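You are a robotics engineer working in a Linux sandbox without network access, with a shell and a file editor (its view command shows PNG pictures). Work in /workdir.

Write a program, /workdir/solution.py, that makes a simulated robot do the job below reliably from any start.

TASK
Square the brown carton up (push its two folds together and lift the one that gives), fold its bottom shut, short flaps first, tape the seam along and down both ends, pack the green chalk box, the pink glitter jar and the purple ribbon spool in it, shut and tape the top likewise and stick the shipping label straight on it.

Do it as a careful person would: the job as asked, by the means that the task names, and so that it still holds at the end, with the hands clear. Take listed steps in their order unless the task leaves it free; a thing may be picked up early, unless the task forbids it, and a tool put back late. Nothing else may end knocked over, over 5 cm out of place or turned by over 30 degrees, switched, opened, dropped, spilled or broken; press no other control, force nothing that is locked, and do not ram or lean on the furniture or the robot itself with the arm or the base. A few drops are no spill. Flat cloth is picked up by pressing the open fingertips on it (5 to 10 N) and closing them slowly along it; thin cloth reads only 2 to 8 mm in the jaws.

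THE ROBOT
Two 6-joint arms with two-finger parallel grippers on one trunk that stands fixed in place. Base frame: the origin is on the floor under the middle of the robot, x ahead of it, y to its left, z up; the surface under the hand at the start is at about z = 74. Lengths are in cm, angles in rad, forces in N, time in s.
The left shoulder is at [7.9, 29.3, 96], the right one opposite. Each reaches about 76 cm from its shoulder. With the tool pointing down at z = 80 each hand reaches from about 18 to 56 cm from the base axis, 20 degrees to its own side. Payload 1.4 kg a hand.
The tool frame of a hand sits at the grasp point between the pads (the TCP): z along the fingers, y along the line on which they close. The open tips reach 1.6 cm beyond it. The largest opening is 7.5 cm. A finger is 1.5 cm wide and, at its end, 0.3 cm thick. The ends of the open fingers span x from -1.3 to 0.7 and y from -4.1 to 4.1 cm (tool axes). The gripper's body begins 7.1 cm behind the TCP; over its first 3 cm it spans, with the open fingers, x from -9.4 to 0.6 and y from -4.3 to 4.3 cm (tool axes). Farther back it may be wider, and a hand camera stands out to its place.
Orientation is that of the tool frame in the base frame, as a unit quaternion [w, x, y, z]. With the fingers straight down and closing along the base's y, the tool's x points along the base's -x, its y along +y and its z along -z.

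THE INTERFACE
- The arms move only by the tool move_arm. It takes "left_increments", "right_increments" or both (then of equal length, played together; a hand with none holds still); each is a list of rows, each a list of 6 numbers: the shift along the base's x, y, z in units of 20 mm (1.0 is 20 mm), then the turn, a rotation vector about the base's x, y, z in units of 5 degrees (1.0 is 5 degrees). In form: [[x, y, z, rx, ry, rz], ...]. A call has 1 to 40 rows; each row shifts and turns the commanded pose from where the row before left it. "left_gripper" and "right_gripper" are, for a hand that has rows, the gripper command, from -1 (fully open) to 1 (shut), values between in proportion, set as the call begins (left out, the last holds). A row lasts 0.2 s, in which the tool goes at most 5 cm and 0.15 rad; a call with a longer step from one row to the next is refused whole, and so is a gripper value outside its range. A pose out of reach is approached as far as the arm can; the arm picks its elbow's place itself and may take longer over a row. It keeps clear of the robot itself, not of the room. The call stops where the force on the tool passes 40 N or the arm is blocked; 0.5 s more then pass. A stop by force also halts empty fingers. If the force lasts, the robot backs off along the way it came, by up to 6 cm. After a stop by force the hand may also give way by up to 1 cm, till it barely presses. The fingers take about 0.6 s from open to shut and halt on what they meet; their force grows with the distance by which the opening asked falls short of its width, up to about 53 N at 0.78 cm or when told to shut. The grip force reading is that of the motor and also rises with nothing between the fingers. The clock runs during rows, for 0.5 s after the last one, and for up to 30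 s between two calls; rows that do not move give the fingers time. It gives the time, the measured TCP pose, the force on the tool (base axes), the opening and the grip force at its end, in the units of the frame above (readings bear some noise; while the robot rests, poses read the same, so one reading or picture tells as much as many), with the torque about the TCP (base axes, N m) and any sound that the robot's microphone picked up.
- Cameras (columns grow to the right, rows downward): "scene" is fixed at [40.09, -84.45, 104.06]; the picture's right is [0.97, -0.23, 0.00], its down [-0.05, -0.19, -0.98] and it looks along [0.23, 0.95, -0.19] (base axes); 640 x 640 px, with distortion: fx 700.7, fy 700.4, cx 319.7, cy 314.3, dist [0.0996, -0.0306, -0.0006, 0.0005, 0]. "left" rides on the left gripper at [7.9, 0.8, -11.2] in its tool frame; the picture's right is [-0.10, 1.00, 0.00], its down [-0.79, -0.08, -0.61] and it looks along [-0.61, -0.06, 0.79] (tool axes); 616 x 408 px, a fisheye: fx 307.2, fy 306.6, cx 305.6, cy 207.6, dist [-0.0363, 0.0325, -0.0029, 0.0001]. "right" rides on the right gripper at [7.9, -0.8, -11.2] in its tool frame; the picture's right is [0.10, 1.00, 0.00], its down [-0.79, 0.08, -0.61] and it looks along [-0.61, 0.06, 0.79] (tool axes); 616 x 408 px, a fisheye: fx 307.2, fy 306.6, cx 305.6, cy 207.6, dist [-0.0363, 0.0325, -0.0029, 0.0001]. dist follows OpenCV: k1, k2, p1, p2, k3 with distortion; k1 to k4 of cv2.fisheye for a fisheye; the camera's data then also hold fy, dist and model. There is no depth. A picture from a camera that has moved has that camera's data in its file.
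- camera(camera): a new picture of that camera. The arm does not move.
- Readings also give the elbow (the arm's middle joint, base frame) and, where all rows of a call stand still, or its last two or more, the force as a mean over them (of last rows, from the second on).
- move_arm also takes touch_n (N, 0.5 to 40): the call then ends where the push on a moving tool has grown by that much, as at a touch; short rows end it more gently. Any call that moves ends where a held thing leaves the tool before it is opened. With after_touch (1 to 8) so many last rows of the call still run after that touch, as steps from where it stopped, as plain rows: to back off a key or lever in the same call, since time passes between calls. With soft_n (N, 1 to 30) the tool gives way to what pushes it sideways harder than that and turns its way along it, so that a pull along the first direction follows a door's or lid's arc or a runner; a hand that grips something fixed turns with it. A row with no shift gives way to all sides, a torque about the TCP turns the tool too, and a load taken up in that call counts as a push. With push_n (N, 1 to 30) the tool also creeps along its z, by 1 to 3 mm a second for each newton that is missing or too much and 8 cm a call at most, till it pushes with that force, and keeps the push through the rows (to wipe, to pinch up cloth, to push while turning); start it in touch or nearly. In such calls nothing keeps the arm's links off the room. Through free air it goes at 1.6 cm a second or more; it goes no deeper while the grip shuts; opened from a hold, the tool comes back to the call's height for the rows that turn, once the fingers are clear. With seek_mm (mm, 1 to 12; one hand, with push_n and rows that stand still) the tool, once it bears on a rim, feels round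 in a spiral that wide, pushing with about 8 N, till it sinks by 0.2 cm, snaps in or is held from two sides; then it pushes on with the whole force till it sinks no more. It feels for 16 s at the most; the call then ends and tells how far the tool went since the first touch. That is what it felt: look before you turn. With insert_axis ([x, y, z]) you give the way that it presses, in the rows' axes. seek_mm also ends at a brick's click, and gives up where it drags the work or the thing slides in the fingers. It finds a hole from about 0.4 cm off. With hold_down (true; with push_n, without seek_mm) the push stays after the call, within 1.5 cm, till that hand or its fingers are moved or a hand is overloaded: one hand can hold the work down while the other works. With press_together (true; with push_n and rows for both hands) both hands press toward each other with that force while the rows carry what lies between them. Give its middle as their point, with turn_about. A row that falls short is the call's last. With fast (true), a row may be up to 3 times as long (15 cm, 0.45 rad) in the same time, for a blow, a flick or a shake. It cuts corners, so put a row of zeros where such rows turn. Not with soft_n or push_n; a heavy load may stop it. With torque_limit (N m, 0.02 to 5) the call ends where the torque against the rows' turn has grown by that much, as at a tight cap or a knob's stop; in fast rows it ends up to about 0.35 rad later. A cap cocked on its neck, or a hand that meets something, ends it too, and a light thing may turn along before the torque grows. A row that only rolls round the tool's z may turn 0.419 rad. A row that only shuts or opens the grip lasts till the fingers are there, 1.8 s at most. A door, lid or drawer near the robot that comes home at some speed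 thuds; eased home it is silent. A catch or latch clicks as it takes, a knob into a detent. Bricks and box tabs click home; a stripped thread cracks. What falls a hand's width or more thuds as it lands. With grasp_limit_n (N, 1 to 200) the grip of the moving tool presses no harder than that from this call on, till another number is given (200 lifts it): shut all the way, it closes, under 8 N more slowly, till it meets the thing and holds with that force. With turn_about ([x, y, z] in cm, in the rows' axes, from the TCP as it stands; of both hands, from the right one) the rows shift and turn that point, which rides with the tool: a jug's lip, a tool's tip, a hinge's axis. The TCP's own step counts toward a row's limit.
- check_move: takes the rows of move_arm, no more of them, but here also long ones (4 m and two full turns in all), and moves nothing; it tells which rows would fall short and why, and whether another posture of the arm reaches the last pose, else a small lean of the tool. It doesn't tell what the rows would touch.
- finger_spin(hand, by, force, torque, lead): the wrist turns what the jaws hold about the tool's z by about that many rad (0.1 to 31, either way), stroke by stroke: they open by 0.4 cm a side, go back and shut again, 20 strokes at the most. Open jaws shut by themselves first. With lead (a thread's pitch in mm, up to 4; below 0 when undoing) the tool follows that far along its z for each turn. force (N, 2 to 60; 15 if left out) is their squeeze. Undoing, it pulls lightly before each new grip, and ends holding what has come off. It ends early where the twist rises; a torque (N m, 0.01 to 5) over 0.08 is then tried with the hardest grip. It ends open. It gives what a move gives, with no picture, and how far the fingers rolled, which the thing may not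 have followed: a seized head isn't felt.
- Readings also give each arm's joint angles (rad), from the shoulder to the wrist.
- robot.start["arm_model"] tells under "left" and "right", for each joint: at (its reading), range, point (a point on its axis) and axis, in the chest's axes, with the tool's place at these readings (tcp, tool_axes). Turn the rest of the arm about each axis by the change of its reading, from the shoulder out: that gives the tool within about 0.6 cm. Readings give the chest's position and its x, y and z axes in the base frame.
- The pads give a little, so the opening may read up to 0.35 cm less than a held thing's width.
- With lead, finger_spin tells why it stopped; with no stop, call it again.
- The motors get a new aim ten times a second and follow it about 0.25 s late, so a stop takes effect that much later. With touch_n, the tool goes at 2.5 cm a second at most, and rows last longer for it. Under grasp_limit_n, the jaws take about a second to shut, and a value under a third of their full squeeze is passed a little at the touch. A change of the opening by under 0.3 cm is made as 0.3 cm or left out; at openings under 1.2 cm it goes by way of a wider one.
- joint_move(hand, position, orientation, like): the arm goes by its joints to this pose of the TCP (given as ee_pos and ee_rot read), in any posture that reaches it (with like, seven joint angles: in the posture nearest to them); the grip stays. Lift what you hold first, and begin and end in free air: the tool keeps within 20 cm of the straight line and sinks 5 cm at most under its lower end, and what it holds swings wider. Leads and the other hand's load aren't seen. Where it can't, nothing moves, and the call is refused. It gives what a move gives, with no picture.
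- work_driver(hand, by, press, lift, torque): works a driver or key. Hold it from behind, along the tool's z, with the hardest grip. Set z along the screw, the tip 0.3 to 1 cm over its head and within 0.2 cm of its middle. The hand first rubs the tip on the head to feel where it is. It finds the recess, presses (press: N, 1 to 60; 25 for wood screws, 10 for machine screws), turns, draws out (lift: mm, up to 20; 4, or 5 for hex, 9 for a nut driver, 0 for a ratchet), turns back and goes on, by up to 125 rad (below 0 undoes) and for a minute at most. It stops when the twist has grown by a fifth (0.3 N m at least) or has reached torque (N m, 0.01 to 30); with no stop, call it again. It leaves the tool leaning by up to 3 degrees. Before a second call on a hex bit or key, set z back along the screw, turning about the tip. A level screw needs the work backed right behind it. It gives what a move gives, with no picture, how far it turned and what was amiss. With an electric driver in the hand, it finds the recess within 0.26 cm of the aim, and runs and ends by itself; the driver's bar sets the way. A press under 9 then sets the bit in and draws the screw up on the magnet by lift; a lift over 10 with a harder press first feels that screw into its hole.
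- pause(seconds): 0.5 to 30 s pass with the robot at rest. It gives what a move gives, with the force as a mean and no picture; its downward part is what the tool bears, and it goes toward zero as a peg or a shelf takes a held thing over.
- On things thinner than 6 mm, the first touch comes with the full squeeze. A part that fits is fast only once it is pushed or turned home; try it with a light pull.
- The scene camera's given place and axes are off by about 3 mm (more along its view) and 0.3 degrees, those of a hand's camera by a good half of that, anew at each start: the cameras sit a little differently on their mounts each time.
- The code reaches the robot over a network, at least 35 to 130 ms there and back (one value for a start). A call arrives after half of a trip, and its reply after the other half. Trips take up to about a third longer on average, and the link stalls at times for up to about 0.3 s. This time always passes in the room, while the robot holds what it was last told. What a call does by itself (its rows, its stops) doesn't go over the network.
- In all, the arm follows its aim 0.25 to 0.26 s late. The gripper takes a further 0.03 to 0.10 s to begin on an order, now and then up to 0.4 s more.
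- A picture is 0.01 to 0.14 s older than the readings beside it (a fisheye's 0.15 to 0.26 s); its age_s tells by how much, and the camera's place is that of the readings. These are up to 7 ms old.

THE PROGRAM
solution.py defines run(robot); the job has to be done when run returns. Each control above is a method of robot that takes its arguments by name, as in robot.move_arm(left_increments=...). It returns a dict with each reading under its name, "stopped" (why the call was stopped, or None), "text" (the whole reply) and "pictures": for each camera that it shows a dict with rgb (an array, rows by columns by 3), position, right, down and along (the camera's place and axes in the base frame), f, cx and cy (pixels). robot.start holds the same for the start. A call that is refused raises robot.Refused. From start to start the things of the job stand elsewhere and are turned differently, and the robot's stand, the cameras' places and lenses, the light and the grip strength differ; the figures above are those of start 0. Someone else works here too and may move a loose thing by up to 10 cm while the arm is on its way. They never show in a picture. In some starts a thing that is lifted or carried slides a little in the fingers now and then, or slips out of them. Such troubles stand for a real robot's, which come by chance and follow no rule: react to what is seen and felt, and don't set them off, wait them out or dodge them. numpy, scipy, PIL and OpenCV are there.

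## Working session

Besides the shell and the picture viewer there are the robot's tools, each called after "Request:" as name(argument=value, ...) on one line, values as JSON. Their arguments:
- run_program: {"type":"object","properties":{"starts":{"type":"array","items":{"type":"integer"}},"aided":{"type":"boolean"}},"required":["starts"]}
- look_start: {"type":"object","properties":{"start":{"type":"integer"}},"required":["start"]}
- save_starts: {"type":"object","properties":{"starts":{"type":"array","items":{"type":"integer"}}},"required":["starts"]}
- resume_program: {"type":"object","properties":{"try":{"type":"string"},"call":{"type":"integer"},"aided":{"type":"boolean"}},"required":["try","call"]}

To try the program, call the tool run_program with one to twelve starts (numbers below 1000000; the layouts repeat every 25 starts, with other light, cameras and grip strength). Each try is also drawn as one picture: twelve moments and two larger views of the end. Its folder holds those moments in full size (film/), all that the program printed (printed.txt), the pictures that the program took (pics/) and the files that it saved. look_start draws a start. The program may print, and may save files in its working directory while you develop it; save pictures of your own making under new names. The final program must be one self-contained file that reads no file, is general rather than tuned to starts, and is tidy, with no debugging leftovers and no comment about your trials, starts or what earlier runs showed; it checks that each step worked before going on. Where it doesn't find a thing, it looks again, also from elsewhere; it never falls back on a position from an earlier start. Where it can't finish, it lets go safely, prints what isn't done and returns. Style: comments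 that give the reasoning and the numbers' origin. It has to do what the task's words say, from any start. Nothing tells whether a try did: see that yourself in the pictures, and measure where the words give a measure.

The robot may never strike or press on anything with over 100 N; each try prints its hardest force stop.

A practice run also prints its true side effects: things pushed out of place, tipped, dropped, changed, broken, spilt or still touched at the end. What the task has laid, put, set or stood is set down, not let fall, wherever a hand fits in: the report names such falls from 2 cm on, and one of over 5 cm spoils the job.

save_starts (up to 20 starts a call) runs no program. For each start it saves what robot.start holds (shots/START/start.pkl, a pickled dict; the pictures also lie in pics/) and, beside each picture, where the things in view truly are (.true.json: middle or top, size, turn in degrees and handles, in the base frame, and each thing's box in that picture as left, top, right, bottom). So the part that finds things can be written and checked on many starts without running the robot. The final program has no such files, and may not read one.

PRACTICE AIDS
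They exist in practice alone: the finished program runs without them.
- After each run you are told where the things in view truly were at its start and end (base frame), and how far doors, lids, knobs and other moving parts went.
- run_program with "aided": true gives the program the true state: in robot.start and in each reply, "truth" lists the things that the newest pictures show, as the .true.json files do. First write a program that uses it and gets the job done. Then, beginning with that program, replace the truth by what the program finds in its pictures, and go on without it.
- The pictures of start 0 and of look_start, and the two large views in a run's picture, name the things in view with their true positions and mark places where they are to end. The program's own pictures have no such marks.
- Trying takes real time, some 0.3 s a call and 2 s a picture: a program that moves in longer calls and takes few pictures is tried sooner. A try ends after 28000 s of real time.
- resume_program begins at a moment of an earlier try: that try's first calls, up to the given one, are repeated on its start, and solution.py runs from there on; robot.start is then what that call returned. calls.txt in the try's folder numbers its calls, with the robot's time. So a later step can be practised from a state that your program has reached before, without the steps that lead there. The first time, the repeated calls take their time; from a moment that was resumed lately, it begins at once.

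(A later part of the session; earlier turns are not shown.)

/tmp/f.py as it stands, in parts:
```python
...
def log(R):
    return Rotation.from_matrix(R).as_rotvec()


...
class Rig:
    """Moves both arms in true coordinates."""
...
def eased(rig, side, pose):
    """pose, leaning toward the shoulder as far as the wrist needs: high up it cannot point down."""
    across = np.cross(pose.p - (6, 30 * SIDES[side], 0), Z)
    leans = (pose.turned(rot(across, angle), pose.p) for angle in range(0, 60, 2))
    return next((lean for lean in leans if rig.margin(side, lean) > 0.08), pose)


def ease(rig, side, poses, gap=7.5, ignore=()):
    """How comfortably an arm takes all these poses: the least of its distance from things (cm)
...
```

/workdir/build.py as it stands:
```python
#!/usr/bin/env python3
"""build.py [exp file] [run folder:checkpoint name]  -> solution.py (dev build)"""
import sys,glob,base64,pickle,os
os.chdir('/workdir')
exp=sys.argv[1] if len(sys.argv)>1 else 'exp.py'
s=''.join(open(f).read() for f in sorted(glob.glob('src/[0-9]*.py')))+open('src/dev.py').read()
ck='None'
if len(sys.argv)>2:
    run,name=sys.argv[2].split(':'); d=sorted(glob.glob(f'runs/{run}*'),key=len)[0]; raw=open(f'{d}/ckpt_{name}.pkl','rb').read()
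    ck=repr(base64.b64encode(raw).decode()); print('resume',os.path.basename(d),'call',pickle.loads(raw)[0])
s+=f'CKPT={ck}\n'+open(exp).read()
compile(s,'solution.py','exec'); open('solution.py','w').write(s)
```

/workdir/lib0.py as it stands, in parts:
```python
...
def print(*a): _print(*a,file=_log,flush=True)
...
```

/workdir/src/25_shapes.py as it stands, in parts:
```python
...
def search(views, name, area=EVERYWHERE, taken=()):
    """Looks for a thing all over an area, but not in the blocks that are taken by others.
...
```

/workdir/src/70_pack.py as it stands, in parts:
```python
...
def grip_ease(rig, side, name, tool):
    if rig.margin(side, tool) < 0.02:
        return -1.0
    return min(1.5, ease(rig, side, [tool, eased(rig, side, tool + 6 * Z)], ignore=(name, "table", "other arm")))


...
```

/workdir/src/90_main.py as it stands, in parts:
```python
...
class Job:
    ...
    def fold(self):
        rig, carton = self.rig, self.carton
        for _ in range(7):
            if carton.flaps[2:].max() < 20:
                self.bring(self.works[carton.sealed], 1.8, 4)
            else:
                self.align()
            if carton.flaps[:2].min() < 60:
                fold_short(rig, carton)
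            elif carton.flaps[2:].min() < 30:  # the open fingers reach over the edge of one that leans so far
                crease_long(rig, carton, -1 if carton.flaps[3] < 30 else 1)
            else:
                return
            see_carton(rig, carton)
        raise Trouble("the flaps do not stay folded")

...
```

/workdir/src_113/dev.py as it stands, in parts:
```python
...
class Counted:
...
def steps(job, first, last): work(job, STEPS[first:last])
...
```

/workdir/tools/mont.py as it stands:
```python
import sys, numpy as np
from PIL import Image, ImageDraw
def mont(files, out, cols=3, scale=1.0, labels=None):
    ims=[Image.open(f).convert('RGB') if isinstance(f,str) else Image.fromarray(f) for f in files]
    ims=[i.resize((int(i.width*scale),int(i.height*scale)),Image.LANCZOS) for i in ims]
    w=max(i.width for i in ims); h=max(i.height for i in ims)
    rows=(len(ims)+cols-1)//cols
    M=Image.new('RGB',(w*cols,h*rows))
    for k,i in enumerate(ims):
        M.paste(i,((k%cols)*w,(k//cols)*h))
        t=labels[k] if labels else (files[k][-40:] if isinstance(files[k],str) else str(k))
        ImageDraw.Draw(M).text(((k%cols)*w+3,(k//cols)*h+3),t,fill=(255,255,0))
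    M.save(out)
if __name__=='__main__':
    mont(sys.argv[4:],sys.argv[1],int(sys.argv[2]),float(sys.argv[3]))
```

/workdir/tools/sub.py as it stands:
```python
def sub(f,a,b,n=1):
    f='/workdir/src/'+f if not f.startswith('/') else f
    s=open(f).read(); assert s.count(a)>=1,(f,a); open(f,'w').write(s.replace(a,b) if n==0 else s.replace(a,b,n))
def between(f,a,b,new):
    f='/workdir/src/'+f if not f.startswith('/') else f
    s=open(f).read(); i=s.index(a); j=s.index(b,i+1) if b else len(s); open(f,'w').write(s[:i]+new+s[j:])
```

View /workdir/view/a.png

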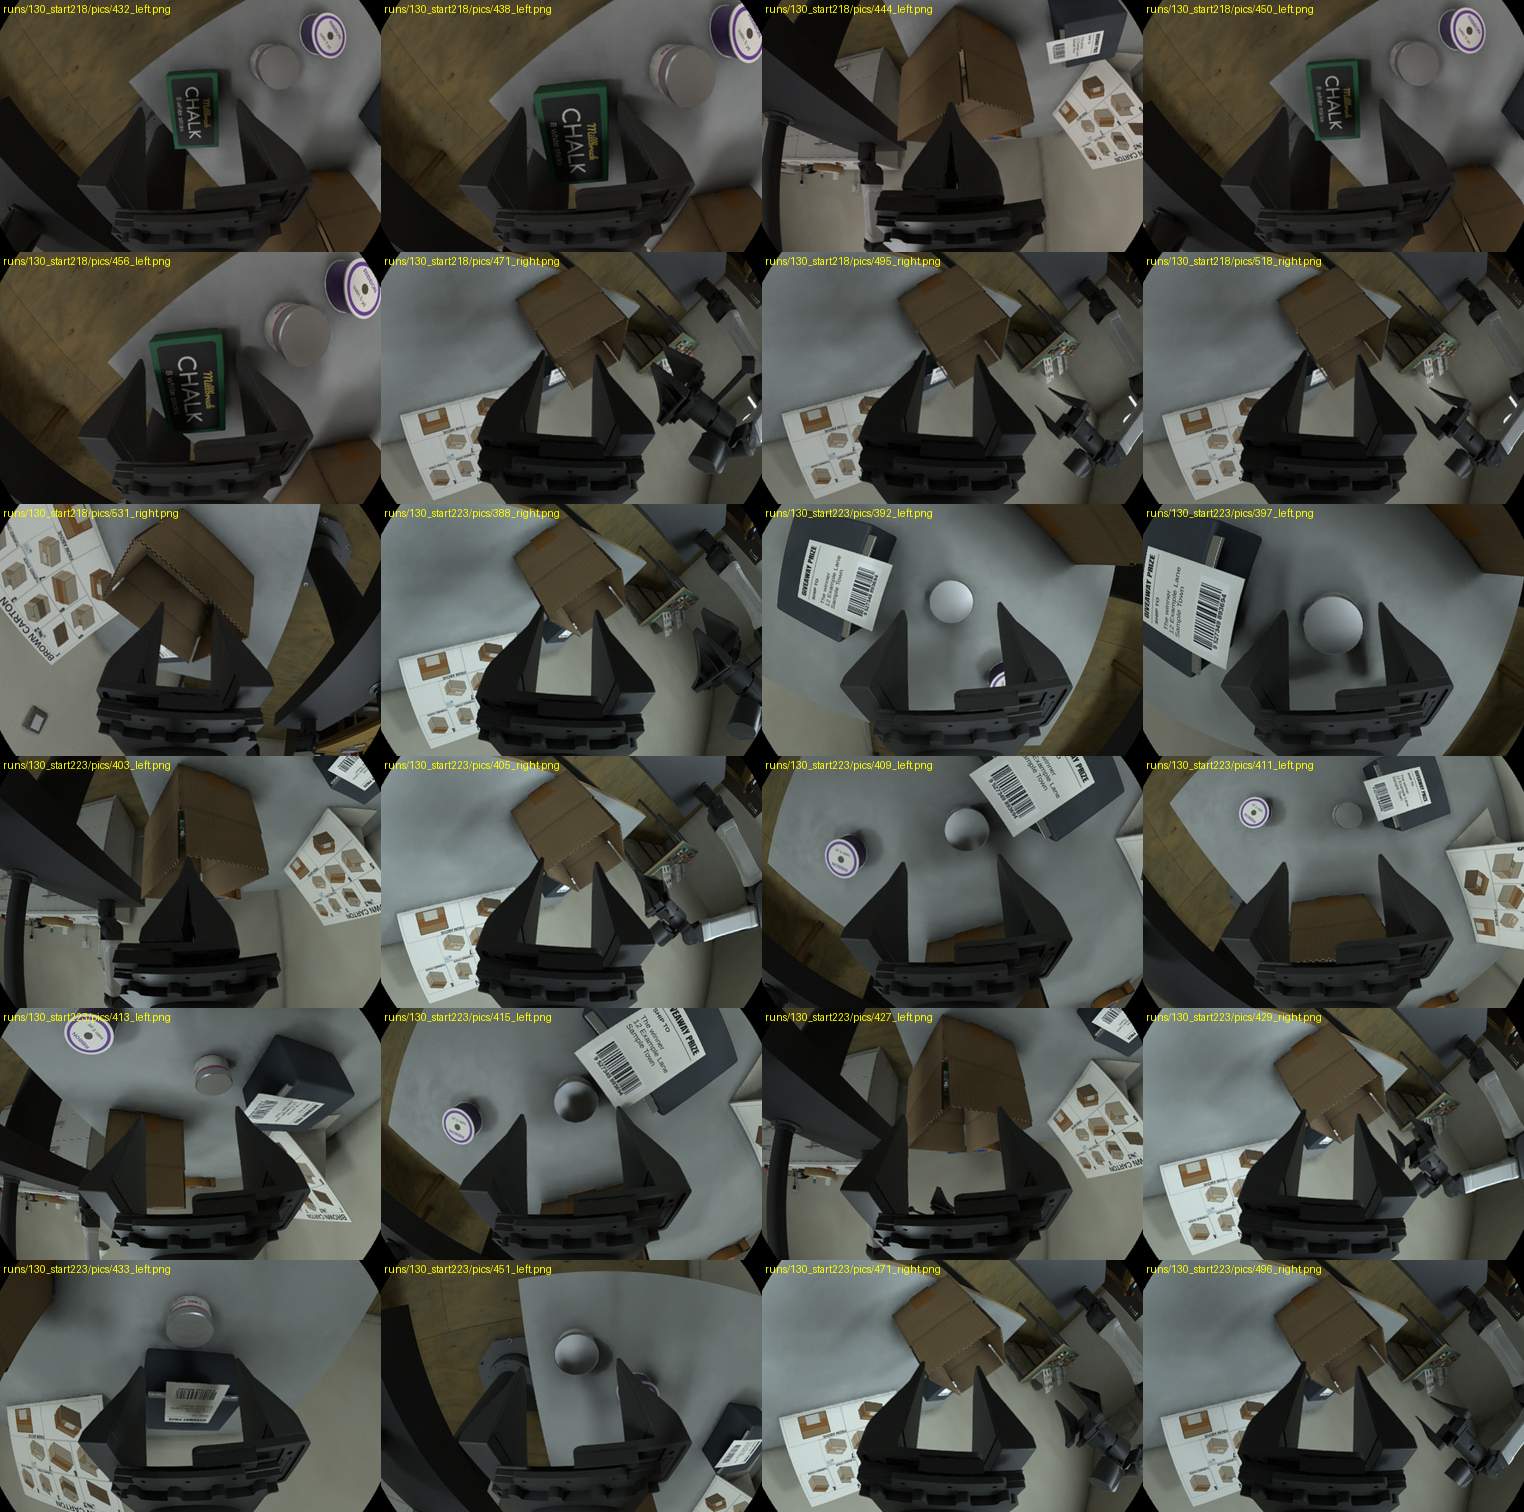

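```bash
cd /workdir; cat > tools/callmap.py <<'E'
import sys,glob,os
def callmap(d):
    calls=[l.split() for l in open(d+'/calls.txt') if l.strip() and l.split()[0].isdigit()]
    pics=sorted(os.path.basename(f) for f in glob.glob(d+'/pics/*.png') if not os.path.basename(f).startswith('000'))
    it=iter(pics); return [(int(c[0]),float(c[1]),c[3],next(it,None) if c[3]=='camera' else '') for c in calls]
if __name__=='__main__':
    a,b=int(sys.argv[2]),int(sys.argv[3])
    print(' ; '.join('%d %.1f %s'%(n,t,p or k[:5]) for n,t,k,p in callmap(sys.argv[1]) if a<=n<=b))
E
python3 tools/callmap.py runs/130_start223 365 420; python3 tools/callmap.py runs/127_start167 372 400; rm -f view/a.png; B=runs/130_start223/pics; A=runs/127_start167/pics;  python3 tools/mont.py view/a.png 2 1.2 $B/415_left.png $B/433_left.png $B/439_left.png $A/421_left.png; cat $B/415_left.json $B/433_left.json
```

```text
365 752.6 move_ ; 366 754.7 move_ ; 367 755.7 move_ ; 368 759.6 move_ ; 369 763.6 move_ ; 370 763.7 403_left.png ; 371 766.9 move_ ; 372 767.0 405_right.png ; 373 767.1 406_scene.png ; 374 771.6 move_ ; 375 774.6 move_ ; 376 774.7 409_left.png ; 377 777.4 move_ ; 378 777.5 411_left.png ; 379 780.2 move_ ; 380 780.3 413_left.png ; 381 783.3 move_ ; 382 783.4 415_left.png ; 383 784.4 move_ ; 384 785.4 move_ ; 385 786.4 move_ ; 386 787.6 move_ ; 387 788.6 move_ ; 388 789.8 move_ ; 389 791.0 move_ ; 390 792.4 move_ ; 391 796.9 move_ ; 392 798.0 move_ ; 393 802.0 move_ ; 394 802.1 427_left.png ; 395 805.3 move_ ; 396 805.4 429_right.png ; 397 805.5 430_scene.png ; 398 810.9 move_ ; 399 815.9 move_ ; 400 815.9 433_left.png ; 401 817.0 move_ ; 402 818.0 move_ ; 403 819.0 move_ ; 404 820.0 move_ ; 405 822.0 move_ ; 406 822.1 439_left.png ; 407 824.7 move_ ; 408 825.9 move_ ; 409 830.0 move_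 ; 410 831.0 move_ ; 411 832.0 move_ ; 412 833.0 move_ ; 413 834.0 move_ ; 414 835.6 move_ ; 415 837.4 move_ ; 416 839.2 move_ ; 417 843.7 move_ ; 418 843.8 451_left.png ; 419 844.8 move_ ; 420 845.8 move_
372 791.8 move_ ; 373 791.9 405_right.png ; 374 792.0 406_scene.png ; 375 797.0 move_ ; 376 801.8 move_ ; 377 801.8 409_left.png ; 378 804.0 move_ ; 379 804.0 411_left.png ; 380 806.3 move_ ; 381 806.3 413_left.png ; 382 814.4 move_ ; 383 814.4 415_left.png ; 384 816.3 move_ ; 385 816.4 417_left.png ; 386 819.2 move_ ; 387 819.3 419_left.png ; 388 822.7 move_ ; 389 822.7 421_left.png ; 390 823.7 move_ ; 391 824.7 move_ ; 392 825.7 move_ ; 393 826.7 move_ ; 394 828.0 move_ ; 395 829.0 move_ ; 396 830.2 move_ ; 397 831.3 move_ ; 398 832.5 move_ ; 399 837.0 move_ ; 400 838.2 move_
{"position": [58.61, 22.37, 95.45], "right": [0.6458, -0.7635, -0.0015], "down": [-0.6668, -0.5649, 0.4861], "along": [-0.372, -0.3129, -0.8739], "f": 307.2, "cx": 305.6, "cy": 207.6, "fy": 306.6, "dist": [-0.0363, 0.0325, -0.0029, 0.0001], "model": "fisheye", "age_s": 0.177}{"position": [42.38, 18.85, 91.0], "right": [0.0811, 0.9967, 0.0015], "down": [0.527, -0.0441, 0.8487], "along": [0.846, -0.068, -0.5288], "f": 307.2, "cx": 305.6, "cy": 207.6, "fy": 306.6, "dist": [-0.0363, 0.0325, -0.0029, 0.0001], "model": "fisheye", "age_s": 0.164}
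```

View /workdir/view/a.png

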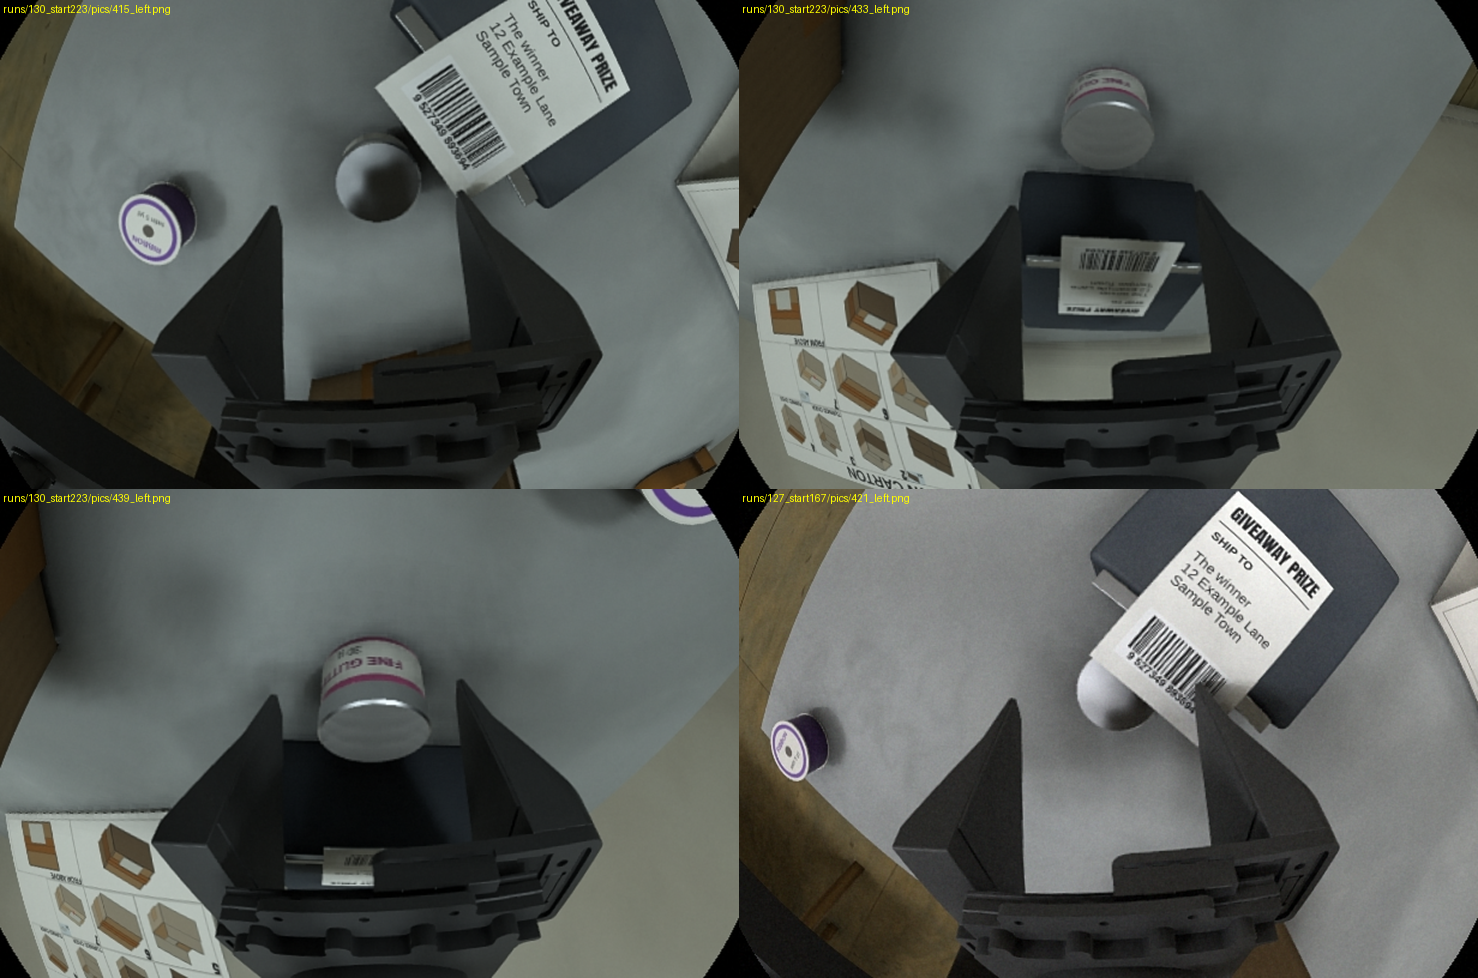

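```bash
cd /workdir; cat > /tmp/e.py <<'E'
exec(open('/workdir/tools/sub.py').read())
sub('70_pack.py','''    return min(1.5, ease(rig, side, [tool, eased(rig, side, tool + 6 * Z)], ignore=(name, "table", "other arm")))''',
'''    way = [tool] + [eased(rig, side, tool + up * Z) for up in (3, 6)]  # the label may jut out halfway up
    return min(1.5, ease(rig, side, way, ignore=(name, "table", "other arm")))''')
sub('90_main.py','''            if carton.flaps[:2].min() < 60:
''','''            if carton.flaps[:2].min() < 70:  # one that stands higher would bar a long flap, and the carton would tip
''')
E
python3 /tmp/e.py; cat > exp.py <<'E'
def experiment(robot):
    job=Job(Rig(Counted(robot))); steps(job,0,5)
E
./build.py exp.py
```

```text
(no output)
```

Request:
run_program(starts=[212], aided=true)

```text
start 212: the program ran to its end; ended at 714 s after 340 calls; force stops 0; side effects: none; picture: runs/132_start212/film.png
truly, at the start (base frame, cm): brown carton middle [51.9, -13.6, 74.2], turned -72.0 degrees; green chalk box middle [41.7, 4.7, 75.2], turned 95.0 degrees; brown carton inside top [47.7, -14.9, 81.3], turned -72.0 degrees; pink glitter jar middle [57.4, 10.4, 75.8], turned 72.0 degrees; purple ribbon spool middle [50.0, 10.2, 75.4], turned -180.0 degrees; shipping label middle [65.9, 15.2, 81.5], turned -79.0 degrees; brown carton left bottom flap middle [43.2, -13.3, 74.8], turned to 0.0 degrees (shut 90.0, open 0.0); brown carton front bottom flap middle [43.7, -16.2, 74.2], turned to 0.0 degrees (shut 90.0, open 0.0); brown carton left wall middle [51.0, -10.7, 74.8], turned to 2.0 degrees (shut 90.0, open 0.0); brown carton back bottom flap middle [48.1, -29.5, 75.1], turned to 0.0 degrees (shut 90.0, open 0.0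); brown carton right bottom flap middle [49.4, -32.3, 74.4], turned to -0.0 degrees (shut 90.0, open 0.0); brown carton back wall middle [56.3, -26.8, 75.1], turned to 178.0 degrees (shut 90.0, open 0.0); brown carton left top flap middle [58.8, -8.1, 74.8], turned to 0.0 degrees (shut 90.0, open 0.0); brown carton right wall middle [57.2, -29.7, 74.4], turned to 2.0 degrees (shut 90.0, open 0.0); brown carton front top flap middle [60.1, -10.9, 74.2], turned to 0.0 degrees (shut 90.0, open 0.0); label feeder middle [69.2, 15.9, 77.7], turned -79.0 degrees
truly, at the end (base frame, cm): brown carton middle [54.8, -3.8, 74.2], turned -47.0 degrees; green chalk box middle [37.5, 31.5, 75.2], turned 79.0 degrees; brown carton inside top [51.5, -6.8, 81.3], turned -47.0 degrees; pink glitter jar middle [36.0, 21.6, 75.8], turned 71.0 degrees; purple ribbon spool middle [46.1, 29.3, 75.4], turned -120.0 degrees; shipping label middle [65.9, 15.2, 81.5], turned -79.0 degrees
truly, parts that move: brown carton left bottom flap turns from 90 (shut) to 0 (open) degrees: 0 at the start, 0 to 143.2 on the way, 85.1 at the end; brown carton front bottom flap turns from 90 (shut) to 0 (open) degrees: 0 at the start, -2 to 0.3 on the way, 0.3 at the end; brown carton left wall turns from 90 (shut) to 0 (open) degrees: 2 at the start, 2 to 135 on the way, 88.5 at the end; brown carton back bottom flap turns from 90 (shut) to 0 (open) degrees: 0 at the start, -20.7 to 3.2 on the way, -5.3 at the end; brown carton right bottom flap turns from 90 (shut) to 0 (open) degrees: -0 at the start, -0 to 117.7 on the way, 69.1 at the end; brown carton back wall turns from 90 (shut) to 0 (open) degrees: 178 at the start, 45 to 178 on the way, 91.5 at the end; brown carton left top flap turns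 from 90 (shut) to 0 (open) degrees: 0 at the start, 0 to 1.2 on the way, 1.2 at the end; brown carton right wall turns from 90 (shut) to 0 (open) degrees: 2 at the start, 2 to 135 on the way, 88.5 at the end
Could not fold its bottom: row 1 (row 1: joint 6 at its end (1 is at the shoulder); short by 1.7 cm and 0.07 rad)
Could not fold its bottom: row 1 (row 1: joint 4, 6 at its end (1 is at the shoulder); short by 0.9 cm and 0.035 rad)
Could not fold its bottom: row 1 (row 1: joint 4, 6 at its end (1 is at the shoulder); short by 1.8 cm and 0.07 rad)
Could not fold its bottom: row 1 (row 1: joint 6 at its end (1 is at the shoulder); short by 1.9 cm and 0.087 rad)
Not done: fold its bottom
```

```bash
cd /workdir; head -22 runs/132_start212/log.txt | cut -c1-150; sed -n '/===== 3/,$p' runs/132_start212/log.txt | cut -c1-220
```

```text
  sees flat carton [ 53.4 -20.8 111. ] 0.93 3
  scenes [np.float64(0.78), np.float64(1.0)]
calibration 19 [196] 0.7 [ 53.2 -19.6 110.3]
  sees leaflet [ 75.9 -17.8   0.5] 0.66 21
  sees feeder [63.3 16.4 12.2] 0.63 21
  sees gun [ 72.1 -56.1  11.7] 0.69 21
  sees chalk box [40.4  5.1 94.5] 0.54 21
  sees ribbon spool [48.5 10.6  0. ] 0.66 21
  sees glitter jar [55.2 10.7  0. ] 0.38 21
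  sees glitter jar [57.  10.9  0. ] 0.49 2
offset [-0.9  0.6  0. ]
CKPT 1 45 88.0
===== 1 make room
  place to fold and tape [ 46.5 -13.  137. ] 1.2
  place to fold and tape [ 50.  -14.5 137. ] 1.2
  place to pack [40. -2. 70.] 0.66
  stand 26 90 left [135, 1]
  place to square the carton [ 45. -25.  81.] 0.73
  CPU 45 21.09 MB 451
  hover 47 chalk box [ -9.7 -10.2 157.4] 0.0
      err -6.3 4.5 yaw -23.1
  sees chalk box [47.2  2.8 97.8] 0.78 2
===== 3 stand it up
  stand 23 90 left [135, 1]
#215 shut l tip 40.1 -17.0 91.2 lag 0.3 -0.5 0.8 (-1 -2 0) F (1 0 -2) g 0.25
  #225 SEE 43.9 -13.2 136.9 S sh 2 (0 0 0 0) q 0.94 | err 0.1 0.1 0.0 -1 wall 86.5 B 0,0,0,-1 T 0,0,1,1
CKPT 4 225 446.1
===== 4 fold its bottom
  confirm [-0.   0.1 -0.5] 0.95 0.95
  #238 SEE 46.7 -13.6 136.3 S sh 3 (0 0 0 0) q 0.95 | err 0.2 0.1 0.0 -2 wall 86.4 B 0,0,0,-1 T 0,-,0,1
  confirm [-0.1  0.2 -0.4] 0.97 0.96
#246 astride l tip 38.9 -6.6 97.6 lag -0.0 -0.0 -0.2 (0 0 0) F (0 -2 2) g 5.96
#246 astride r tip 54.7 -21.0 96.4 lag 0.2 -0.1 0.1 (0 0 0) F (8 0 2) g 5.96
  #248 9 behind ['0.4 0.1', '0.1 0.1'] X ['0.0 0.1', '0.0 0.2']  l(6 r5.0 y0.2) r(5 r5.3 y-0.0) box 46.6 -13.7 86.1 yaw 135 z (0 0 -10) wall 86.8 B 9,10,0,-1 T 0,0,0,-
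  #249 17 behind ['0.4 0.3', '0.1 0.3'] X ['0.0 0.4', '0.0 0.5']  l(12 r5.1 y0.2) r(12 r5.3 y0.1) box 46.6 -13.8 86.1 yaw 135 z (0 0 -10) wall 87.7 B 15,17,0,-1 T 0,0,1,-
  #250 26 behind ['1.2 0.1', '0.1 -0.3'] X ['0.8 0.5', '0.0 0.2']  l(20 r4.3 y0.0) r(27 r5.3 y0.2) box 46.6 -13.9 86.1 yaw 134 z (0 0 -10) wall 88.3 B 25,33,0,-1 T 0,0,1,-
  #251 35 behind ['1.1 0.1', '0.2 0.0'] X ['1.6 0.6', '0.0 0.2']  l(30 r4.3 y0.1) r(33 r5.2 y0.3) box 46.7 -14.0 86.1 yaw 134 z (0 0 -10) wall 89.7 B 34,40,0,-1 T 0,0,1,-
  #252 45 behind ['1.1 -0.2', '0.3 0.3'] X ['2.0 0.4', '0.0 0.6']  l(43 r4.3 y0.1) r(39 r5.1 y0.3) box 46.7 -14.1 86.1 yaw 134 z (0 0 -10) wall 89.8 B 50,47,0,-1 T 0,0,1,-
  #253 58 behind ['0.9 -0.2', '0.6 -0.2'] X ['2.0 0.2', '0.2 0.3']  l(57 r4.5 y0.0) r(58 r4.8 y0.5) box 46.9 -14.3 86.1 yaw 134 z (0 0 -10) wall 92.0 B 64,66,0,-1 T 0,0,1,-
  #254 75 behind ['-0.2 0.6', '1.3 0.2'] X ['1.2 0.9', '1.1 0.6']  l(67 r5.6 y0.5) r(68 r4.2 y-0.2) box 47.8 -15.1 86.1 yaw 140 z (0 0 -10) wall 92.7 B 67,78,0,-1 T 0,0,0,-
  #255 105 behind ['-0.4 0.9', '0.8 -0.6'] X ['0.0 2.0', '1.5 -0.1']  l(94 r6.0 y0.4) r(109 r4.5 y-0.0) box 48.2 -15.4 86.1 yaw 141 z (0 0 -10) wall 92.6 B 117,106,-2,-1 T 0,0,0,-
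  ERR 256 left [-0.004, 0.052, 0.052, 0.126] fold_short
  #256 105 behind ['-0.4 0.8', '0.7 -0.7'] X ['0.0 2.9', '1.7 -0.9']  l(95 r5.9 y0.4) r(110 r4.7 y0.1) box 48.2 -15.4 86.1 yaw 141 z (0 0 -10) wall 92.6 B 120,106,-2,-1 T 0,0,0,-
  ERR 257 left [-0.004, 0.06, 0.05, 0.17] fold_short
  #257 138 behind ['0.6 2.1', '-0.8 0.1'] X ['0.1 4.0', '0.2 -0.8']  l(112 r5.4 y0.4) r(135 r6.2 y0.6) box 48.1 -15.4 86.2 yaw 141 z (0 0 -10) wall 92.9 B 143,118,-1,-1 T 0,0,0,-
  ERR 258 left [-0.005, 0.059, 0.053, 0.166] fold_short
  #258 138 behind ['0.6 2.1', '-0.8 0.1'] X ['0.2 4.0', '0.0 -0.7']  l(112 r5.4 y0.4) r(136 r6.3 y0.6) box 48.1 -15.4 86.2 yaw 141 z (0 0 -10) wall 92.8 B 143,118,-1,-1 T 0,0,0,-
  ERR 259 left [-0.004, 0.06, 0.052, 0.166] fold_short
  #259 138 behind ['0.6 2.1', '-0.8 0.1'] X ['0.3 4.0', '0.0 -0.6']  l(112 r5.4 y0.4) r(135 r6.3 y0.6) box 48.1 -15.4 86.2 yaw 141 z (0 0 -10) wall 92.9 B 143,118,-1,-1 T 0,0,0,-
  #267 SEE 47.7 -15.3 145.7 S sh 0 (90 90 0 -5) q 0.95 | err -0.0 0.3 0.0 0 wall 87.9 B 86,70,-2,-1 T 0,-,0,1
  confirm [-0.2 -0.1 -0.3] 0.97 0.97
  #280 SEE 46.8 -13.7 136.0 S sh 2 (90 90 0 0) q 0.94 | err 0.1 0.1 0.0 -1 wall 87.2 B 86,70,0,-1 T 0,-,0,1
#285 shut l tip 46.5 -3.7 96.1 lag -0.0 -0.1 -0.2 (0 0 0) F (-3 3 1) g 0.25
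  #288  box 54.2 -6.4 82.0 yaw 136 z (7 7 -1) wall 92.6 B 85,69,0,-6 T 1,0,4,0
  #296 SEE 50.1 -8.4 123.8 S sh -10 (90 90 85 65) q 0.84 | err 1.7 -4.1 -4.7 3 wall 89.1 B 85,69,0,-6 T 1,-,1,0
  #305 SEE 53.2 -5.0 27.8 S sh 3 (90 90 85 90) q 0.81 | err 1.4 1.1 -4.7 -75 wall 88.5 B 85,69,0,-5 T 1,0,-,0
  !! margin 306 right -0.45 [0.9 1.4 0.2 2.  2.4 2.2]
  catch up 307 right False [ 5.3  7.7 -1.6] [ 16.8 -10.7   7.1]
  !! margin 307 right -0.45 [0.9 1.4 0.2 2.  2.4 2.2]
  STOP 308 row 1 (row 1: joint 6 at its end (1 is at the shoulder); short by 1.7 cm and 0.07 rad)
TROUBLE row 1 (row 1: joint 6 at its end (1 is at the shoulder); short by 1.7 cm and 0.07 rad) ['align:nudge(self.rig, self.carton, np.clip(tur', 'nudge:travel(rig, "right", tool(3), gap=0)', 'travel:return rig.catch_up(
  #315 SEE 53.5 -4.9 29.7 S sh 6 (90 90 85 90) q 0.81 | err 1.2 1.2 -4.7 -77 wall 88.5 B 85,69,0,-5 T 1,-,1,0
  !! margin 316 right -0.38 [0.9 1.4 0.3 1.9 2.4 2.2]
  ERR 317 right [0.003, 0.081, -0.138, 0.069] travel
  catch up 317 right False [ 4.7  6.4 -1.1] [ 14.7 -10.2   5.1]
  !! margin 317 right -0.38 [0.9 1.4 0.3 1.9 2.4 2.2]
  STOP 318 row 1 (row 1: joint 4, 6 at its end (1 is at the shoulder); short by 0.9 cm and 0.035 rad)
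TROUBLE row 1 (row 1: joint 4, 6 at its end (1 is at the shoulder); short by 0.9 cm and 0.035 rad) ['align:nudge(self.rig, self.carton, np.clip(tur', 'nudge:travel(rig, "right", tool(3), gap=0)', 'travel:return rig.catch
  !! margin 318 right -0.0 [0.9 1.3 0.4 1.5 2.4 2.1]
  !! margin 319 right 0.0 [0.9 1.3 0.4 1.5 2.4 2.1]
  #325 SEE 53.5 -4.8 28.0 S sh 6 (90 90 85 90) q 0.81 | err 1.1 1.1 -4.7 -75 wall 88.5 B 85,69,0,-5 T 1,-,1,0
  !! margin 326 right -0.44 [0.9 1.4 0.2 2.  2.4 2.2]
  ERR 327 right [0.004, 0.073, -0.136, 0.074] travel
  catch up 327 right False [ 5.3  7.4 -1.7] [ 16.4 -10.6   6.7]
  !! margin 327 right -0.44 [0.9 1.4 0.2 2.  2.4 2.2]
  STOP 328 row 1 (row 1: joint 4, 6 at its end (1 is at the shoulder); short by 1.8 cm and 0.07 rad)
TROUBLE row 1 (row 1: joint 4, 6 at its end (1 is at the shoulder); short by 1.8 cm and 0.07 rad) ['align:nudge(self.rig, self.carton, np.clip(tur', 'nudge:travel(rig, "right", tool(3), gap=0)', 'travel:return rig.catch_
  !! margin 328 right 0.01 [0.9 1.4 0.3 1.5 2.4 2. ]
  !! margin 329 right 0.01 [0.9 0.8 0.4 1.5 2.4 2. ]
  #335 SEE 53.4 -4.9 28.5 S sh 7 (90 90 85 90) q 0.81 | err 1.2 1.1 -4.7 -75 wall 88.5 B 85,69,0,-5 T 1,-,1,0
  !! margin 336 right -0.43 [0.9 1.4 0.2 2.  2.4 2.2]
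  catch up 337 right False [ 5.1  7.4 -1.4] [ 16.4 -11.    6.4]
  !! margin 337 right -0.43 [0.9 1.4 0.2 2.  2.4 2.2]
  STOP 338 row 1 (row 1: joint 6 at its end (1 is at the shoulder); short by 1.9 cm and 0.087 rad)
TROUBLE row 1 (row 1: joint 6 at its end (1 is at the shoulder); short by 1.9 cm and 0.087 rad) ['align:nudge(self.rig, self.carton, np.clip(tur', 'nudge:travel(rig, "right", tool(3), gap=0)', 'travel:return rig.catch_up
  !! margin 338 right 0.01 [0.9 1.3 0.5 1.4 2.4 2. ]
  !! margin 339 right 0.01 [0.9 0.8 0.5 1.4 2.4 2. ]
```

```bash
cd /workdir; python3 - <<'E'
import re,glob,numpy as np
rows=[]
for f in sorted(glob.glob('runs/1[0-3][0-9]_*/log.txt')+glob.glob('runs/09[5-9]_*/log.txt')):
    sec=None; last=None; track={}
    for l in open(f):
        m=re.match(r'===== (\d+)',l)
        if m: sec=int(m.group(1))
        m=re.search(r'#\d+ (\d+) behind \[\'(\S+) (\S+)\', \'(\S+) (\S+)\'\].* box (\S+) (\S+) \S+ yaw (\S+).* B (\S+) T (\S+)',l)
        if m: track[int(m.group(1))]=(np.array([float(m.group(i)) for i in (6,7,8)]),m.group(9 if sec==4 else 10).split(',')[:2],(float(m.group(3)),float(m.group(5))))
        m=re.search(r'SEE (\S+) (\S+) (\S+) .* \((-?\d+) (-?\d+) (-?\d+) (-?\d+)\) q (\S+).* B (\S+) T (\S+)',l)
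        if m:
            p=np.array([float(m.group(i)) for i in (1,2,3)])
            if 138 in track and last is not None and 9 in track:
                t=m.group(9 if sec==4 else 10).split(',')[:2]
                u=np.array([np.cos(np.radians(last[2])),np.sin(np.radians(last[2]))])
                s=lambda k:round(float((track[k][0]-track[9][0])[:2]@u),1)
                rows.append((s(138),round(float((p-last)[:2]@u),1),round(p[2]-last[2],1),f.split('/')[1],sec,t,track[138][1],track[138][2],[s(k) for k in (45,58,75,105)]))
            last=p; track={}
rows.sort(key=lambda r:r[0])
print(len(rows))
for r in rows[:14]+rows[-14:]: print(*r)
print('worst flaps')
for r in sorted(rows,key=lambda r:min(int(x) for x in r[5] if x!='-'))[:14]: print(*r)
E
```

```text
84
-2.3 -1.9 9.4 132_start212 4 ['86', '70'] ['143', '118'] (2.1, 0.1) [-0.3, -0.6, -1.8, -2.3]
-1.3 -0.8 1.9 127_start167 8 ['87', '80'] ['145', '133'] (0.9, -0.4) [0.0, -0.3, -1.2, -1.3]
-1.1 -0.6 2.5 110_start163 4 ['87', '82'] ['145', '137'] (0.9, -0.6) [0.0, -0.5, -1.0, -1.1]
-1.0 -0.5 3.0 127_start167 4 ['87', '81'] ['145', '136'] (0.8, -0.4) [-0.1, -0.4, -1.0, -1.0]
-1.0 0.1 -0.6 127_start175 4 ['91', '89'] ['147', '140'] (0.9, -0.4) [-0.4, -0.5, -1.0, -1.2]
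-0.9 0.2 2.3 110_start158 4 ['88', '84'] ['145', '139'] (1.3, -0.5) [-0.1, -0.1, -0.8, -1.0]
-0.8 -0.1 1.8 110_start158 8 ['78', '82'] ['130', '136'] (2.1, -0.1) [0.0, -0.1, -0.8, -0.8]
-0.8 -0.2 4.5 113_start175 4 ['87', '86'] ['145', '142'] (0.6, -0.5) [0.0, -0.2, -0.8, -0.8]
-0.7 -0.9 3.2 109_start167 8 ['88', '84'] ['146', '139'] (0.0, -0.3) [0.0, -0.2, -0.7, -0.7]
-0.6 0.0 3.6 109_start151 4 ['88', '87'] ['146', '145'] (0.7, -0.8) [0.1, -0.1, -0.6, -0.6]
-0.6 -1.1 0.4 109_start167 4 ['88', '83'] ['146', '138'] (0.4, -0.3) [-0.1, -0.3, -0.6, -0.6]
-0.6 -0.5 2.6 110_start163 8 ['87', '80'] ['145', '132'] (0.3, 0.2) [0.0, 0.0, -0.6, -0.6]
-0.6 -0.3 1.9 110_start164 4 ['88', '84'] ['146', '140'] (0.4, -0.5) [0.0, -0.2, -0.6, -0.6]
-0.6 -0.2 2.8 113_start177 4 ['88', '83'] ['145', '139'] (0.5, -0.3) [-0.1, -0.1, -0.6, -0.6]
0.0 0.2 -1.8 110_start162 8 ['86', '82'] ['141', '137'] (0.4, 0.2) [0.1, 0.1, 0.1, 0.0]
0.0 0.1 0.3 110_start169 8 ['87', '87'] ['145', '145'] (-0.2, -0.0) [0.0, 0.0, 0.0, 0.0]
0.0 0.6 0.7 110_start172 4 ['90', '92'] ['146', '149'] (0.3, -0.5) [0.1, 0.1, -0.1, 0.0]
0.0 0.4 -1.1 110_start172 8 ['87', '87'] ['145', '144'] (0.3, -0.3) [0.1, 0.1, 0.0, 0.0]
0.0 0.1 -0.7 113_start178 8 ['88', '88'] ['146', '146'] (0.2, -0.5) [0.0, 0.0, 0.0, 0.0]
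0.0 0.5 0.3 113_start180 8 ['88', '87'] ['146', '144'] (0.4, -0.3) [0.0, 0.0, 0.1, 0.0]
0.0 0.1 0.1 113_start188 8 ['90', '93'] ['146', '144'] (-0.0, -0.3) [0.1, 0.1, 0.0, 0.0]
0.0 0.1 -0.8 113_start196 8 ['86', '88'] ['143', '146'] (0.1, -0.2) [0.0, 0.0, 0.0, 0.0]
-0.0 0.8 1.6 127_start153 4 ['88', '86'] ['146', '142'] (0.3, -0.1) [0.1, 0.1, -0.0, -0.0]
0.0 0.1 -0.5 127_start169 8 ['88', '88'] ['146', '145'] (0.1, -0.3) [0.0, 0.0, 0.0, 0.0]
0.1 0.8 -1.2 110_start153 8 ['87', '86'] ['144', '143'] (0.5, -0.4) [0.1, 0.1, 0.1, 0.1]
0.1 0.2 -0.2 113_start198 8 ['89', '86'] ['148', '142'] (-0.5, -0.2) [0.0, 0.0, 0.0, 0.1]
0.1 0.3 0.6 127_start153 8 ['88', '82'] ['146', '137'] (0.4, 0.2) [0.1, 0.1, 0.1, 0.1]
0.1 0.9 2.3 127_start161 8 ['90', '93'] ['148', '143'] (-0.4, -0.1) [0.1, 0.1, 0.0, 0.1]
worst flaps
-2.3 -1.9 9.4 132_start212 4 ['86', '70'] ['143', '118'] (2.1, 0.1) [-0.3, -0.6, -1.8, -2.3]
-0.8 -0.1 1.8 110_start158 8 ['78', '82'] ['130', '136'] (2.1, -0.1) [0.0, -0.1, -0.8, -0.8]
-0.1 0.4 -0.4 109_start161 8 ['78', '87'] ['130', '144'] (1.2, -0.3) [0.0, 0.0, 0.0, -0.1]
-1.3 -0.8 1.9 127_start167 8 ['87', '80'] ['145', '133'] (0.9, -0.4) [0.0, -0.3, -1.2, -1.3]
-0.6 -0.5 2.6 110_start163 8 ['87', '80'] ['145', '132'] (0.3, 0.2) [0.0, 0.0, -0.6, -0.6]
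-0.1 0.2 -0.8 128_start211 8 ['88', '80'] ['146', '133'] (-0.3, 0.4) [0.0, 0.0, -0.1, -0.1]
-1.0 -0.5 3.0 127_start167 4 ['87', '81'] ['145', '136'] (0.8, -0.4) [-0.1, -0.4, -1.0, -1.0]
-1.1 -0.6 2.5 110_start163 4 ['87', '82'] ['145', '137'] (0.9, -0.6) [0.0, -0.5, -1.0, -1.1]
-0.1 0.0 1.1 115_start211 8 ['88', '82'] ['145', '137'] (-0.3, 0.2) [0.0, 0.0, -0.1, -0.1]
-0.1 0.1 -0.4 127_start200 8 ['88', '82'] ['146', '136'] (-0.1, 0.2) [0.1, 0.0, 0.0, -0.1]
0.0 0.2 -1.8 110_start162 8 ['86', '82'] ['141', '137'] (0.4, 0.2) [0.1, 0.1, 0.1, 0.0]
0.1 0.3 0.6 127_start153 8 ['88', '82'] ['146', '137'] (0.4, 0.2) [0.1, 0.1, 0.1, 0.1]
-0.6 -1.1 0.4 109_start167 4 ['88', '83'] ['146', '138'] (0.4, -0.3) [-0.1, -0.3, -0.6, -0.6]
-0.6 -0.2 2.8 113_start177 4 ['88', '83'] ['145', '139'] (0.5, -0.3) [-0.1, -0.1, -0.6, -0.6]
```

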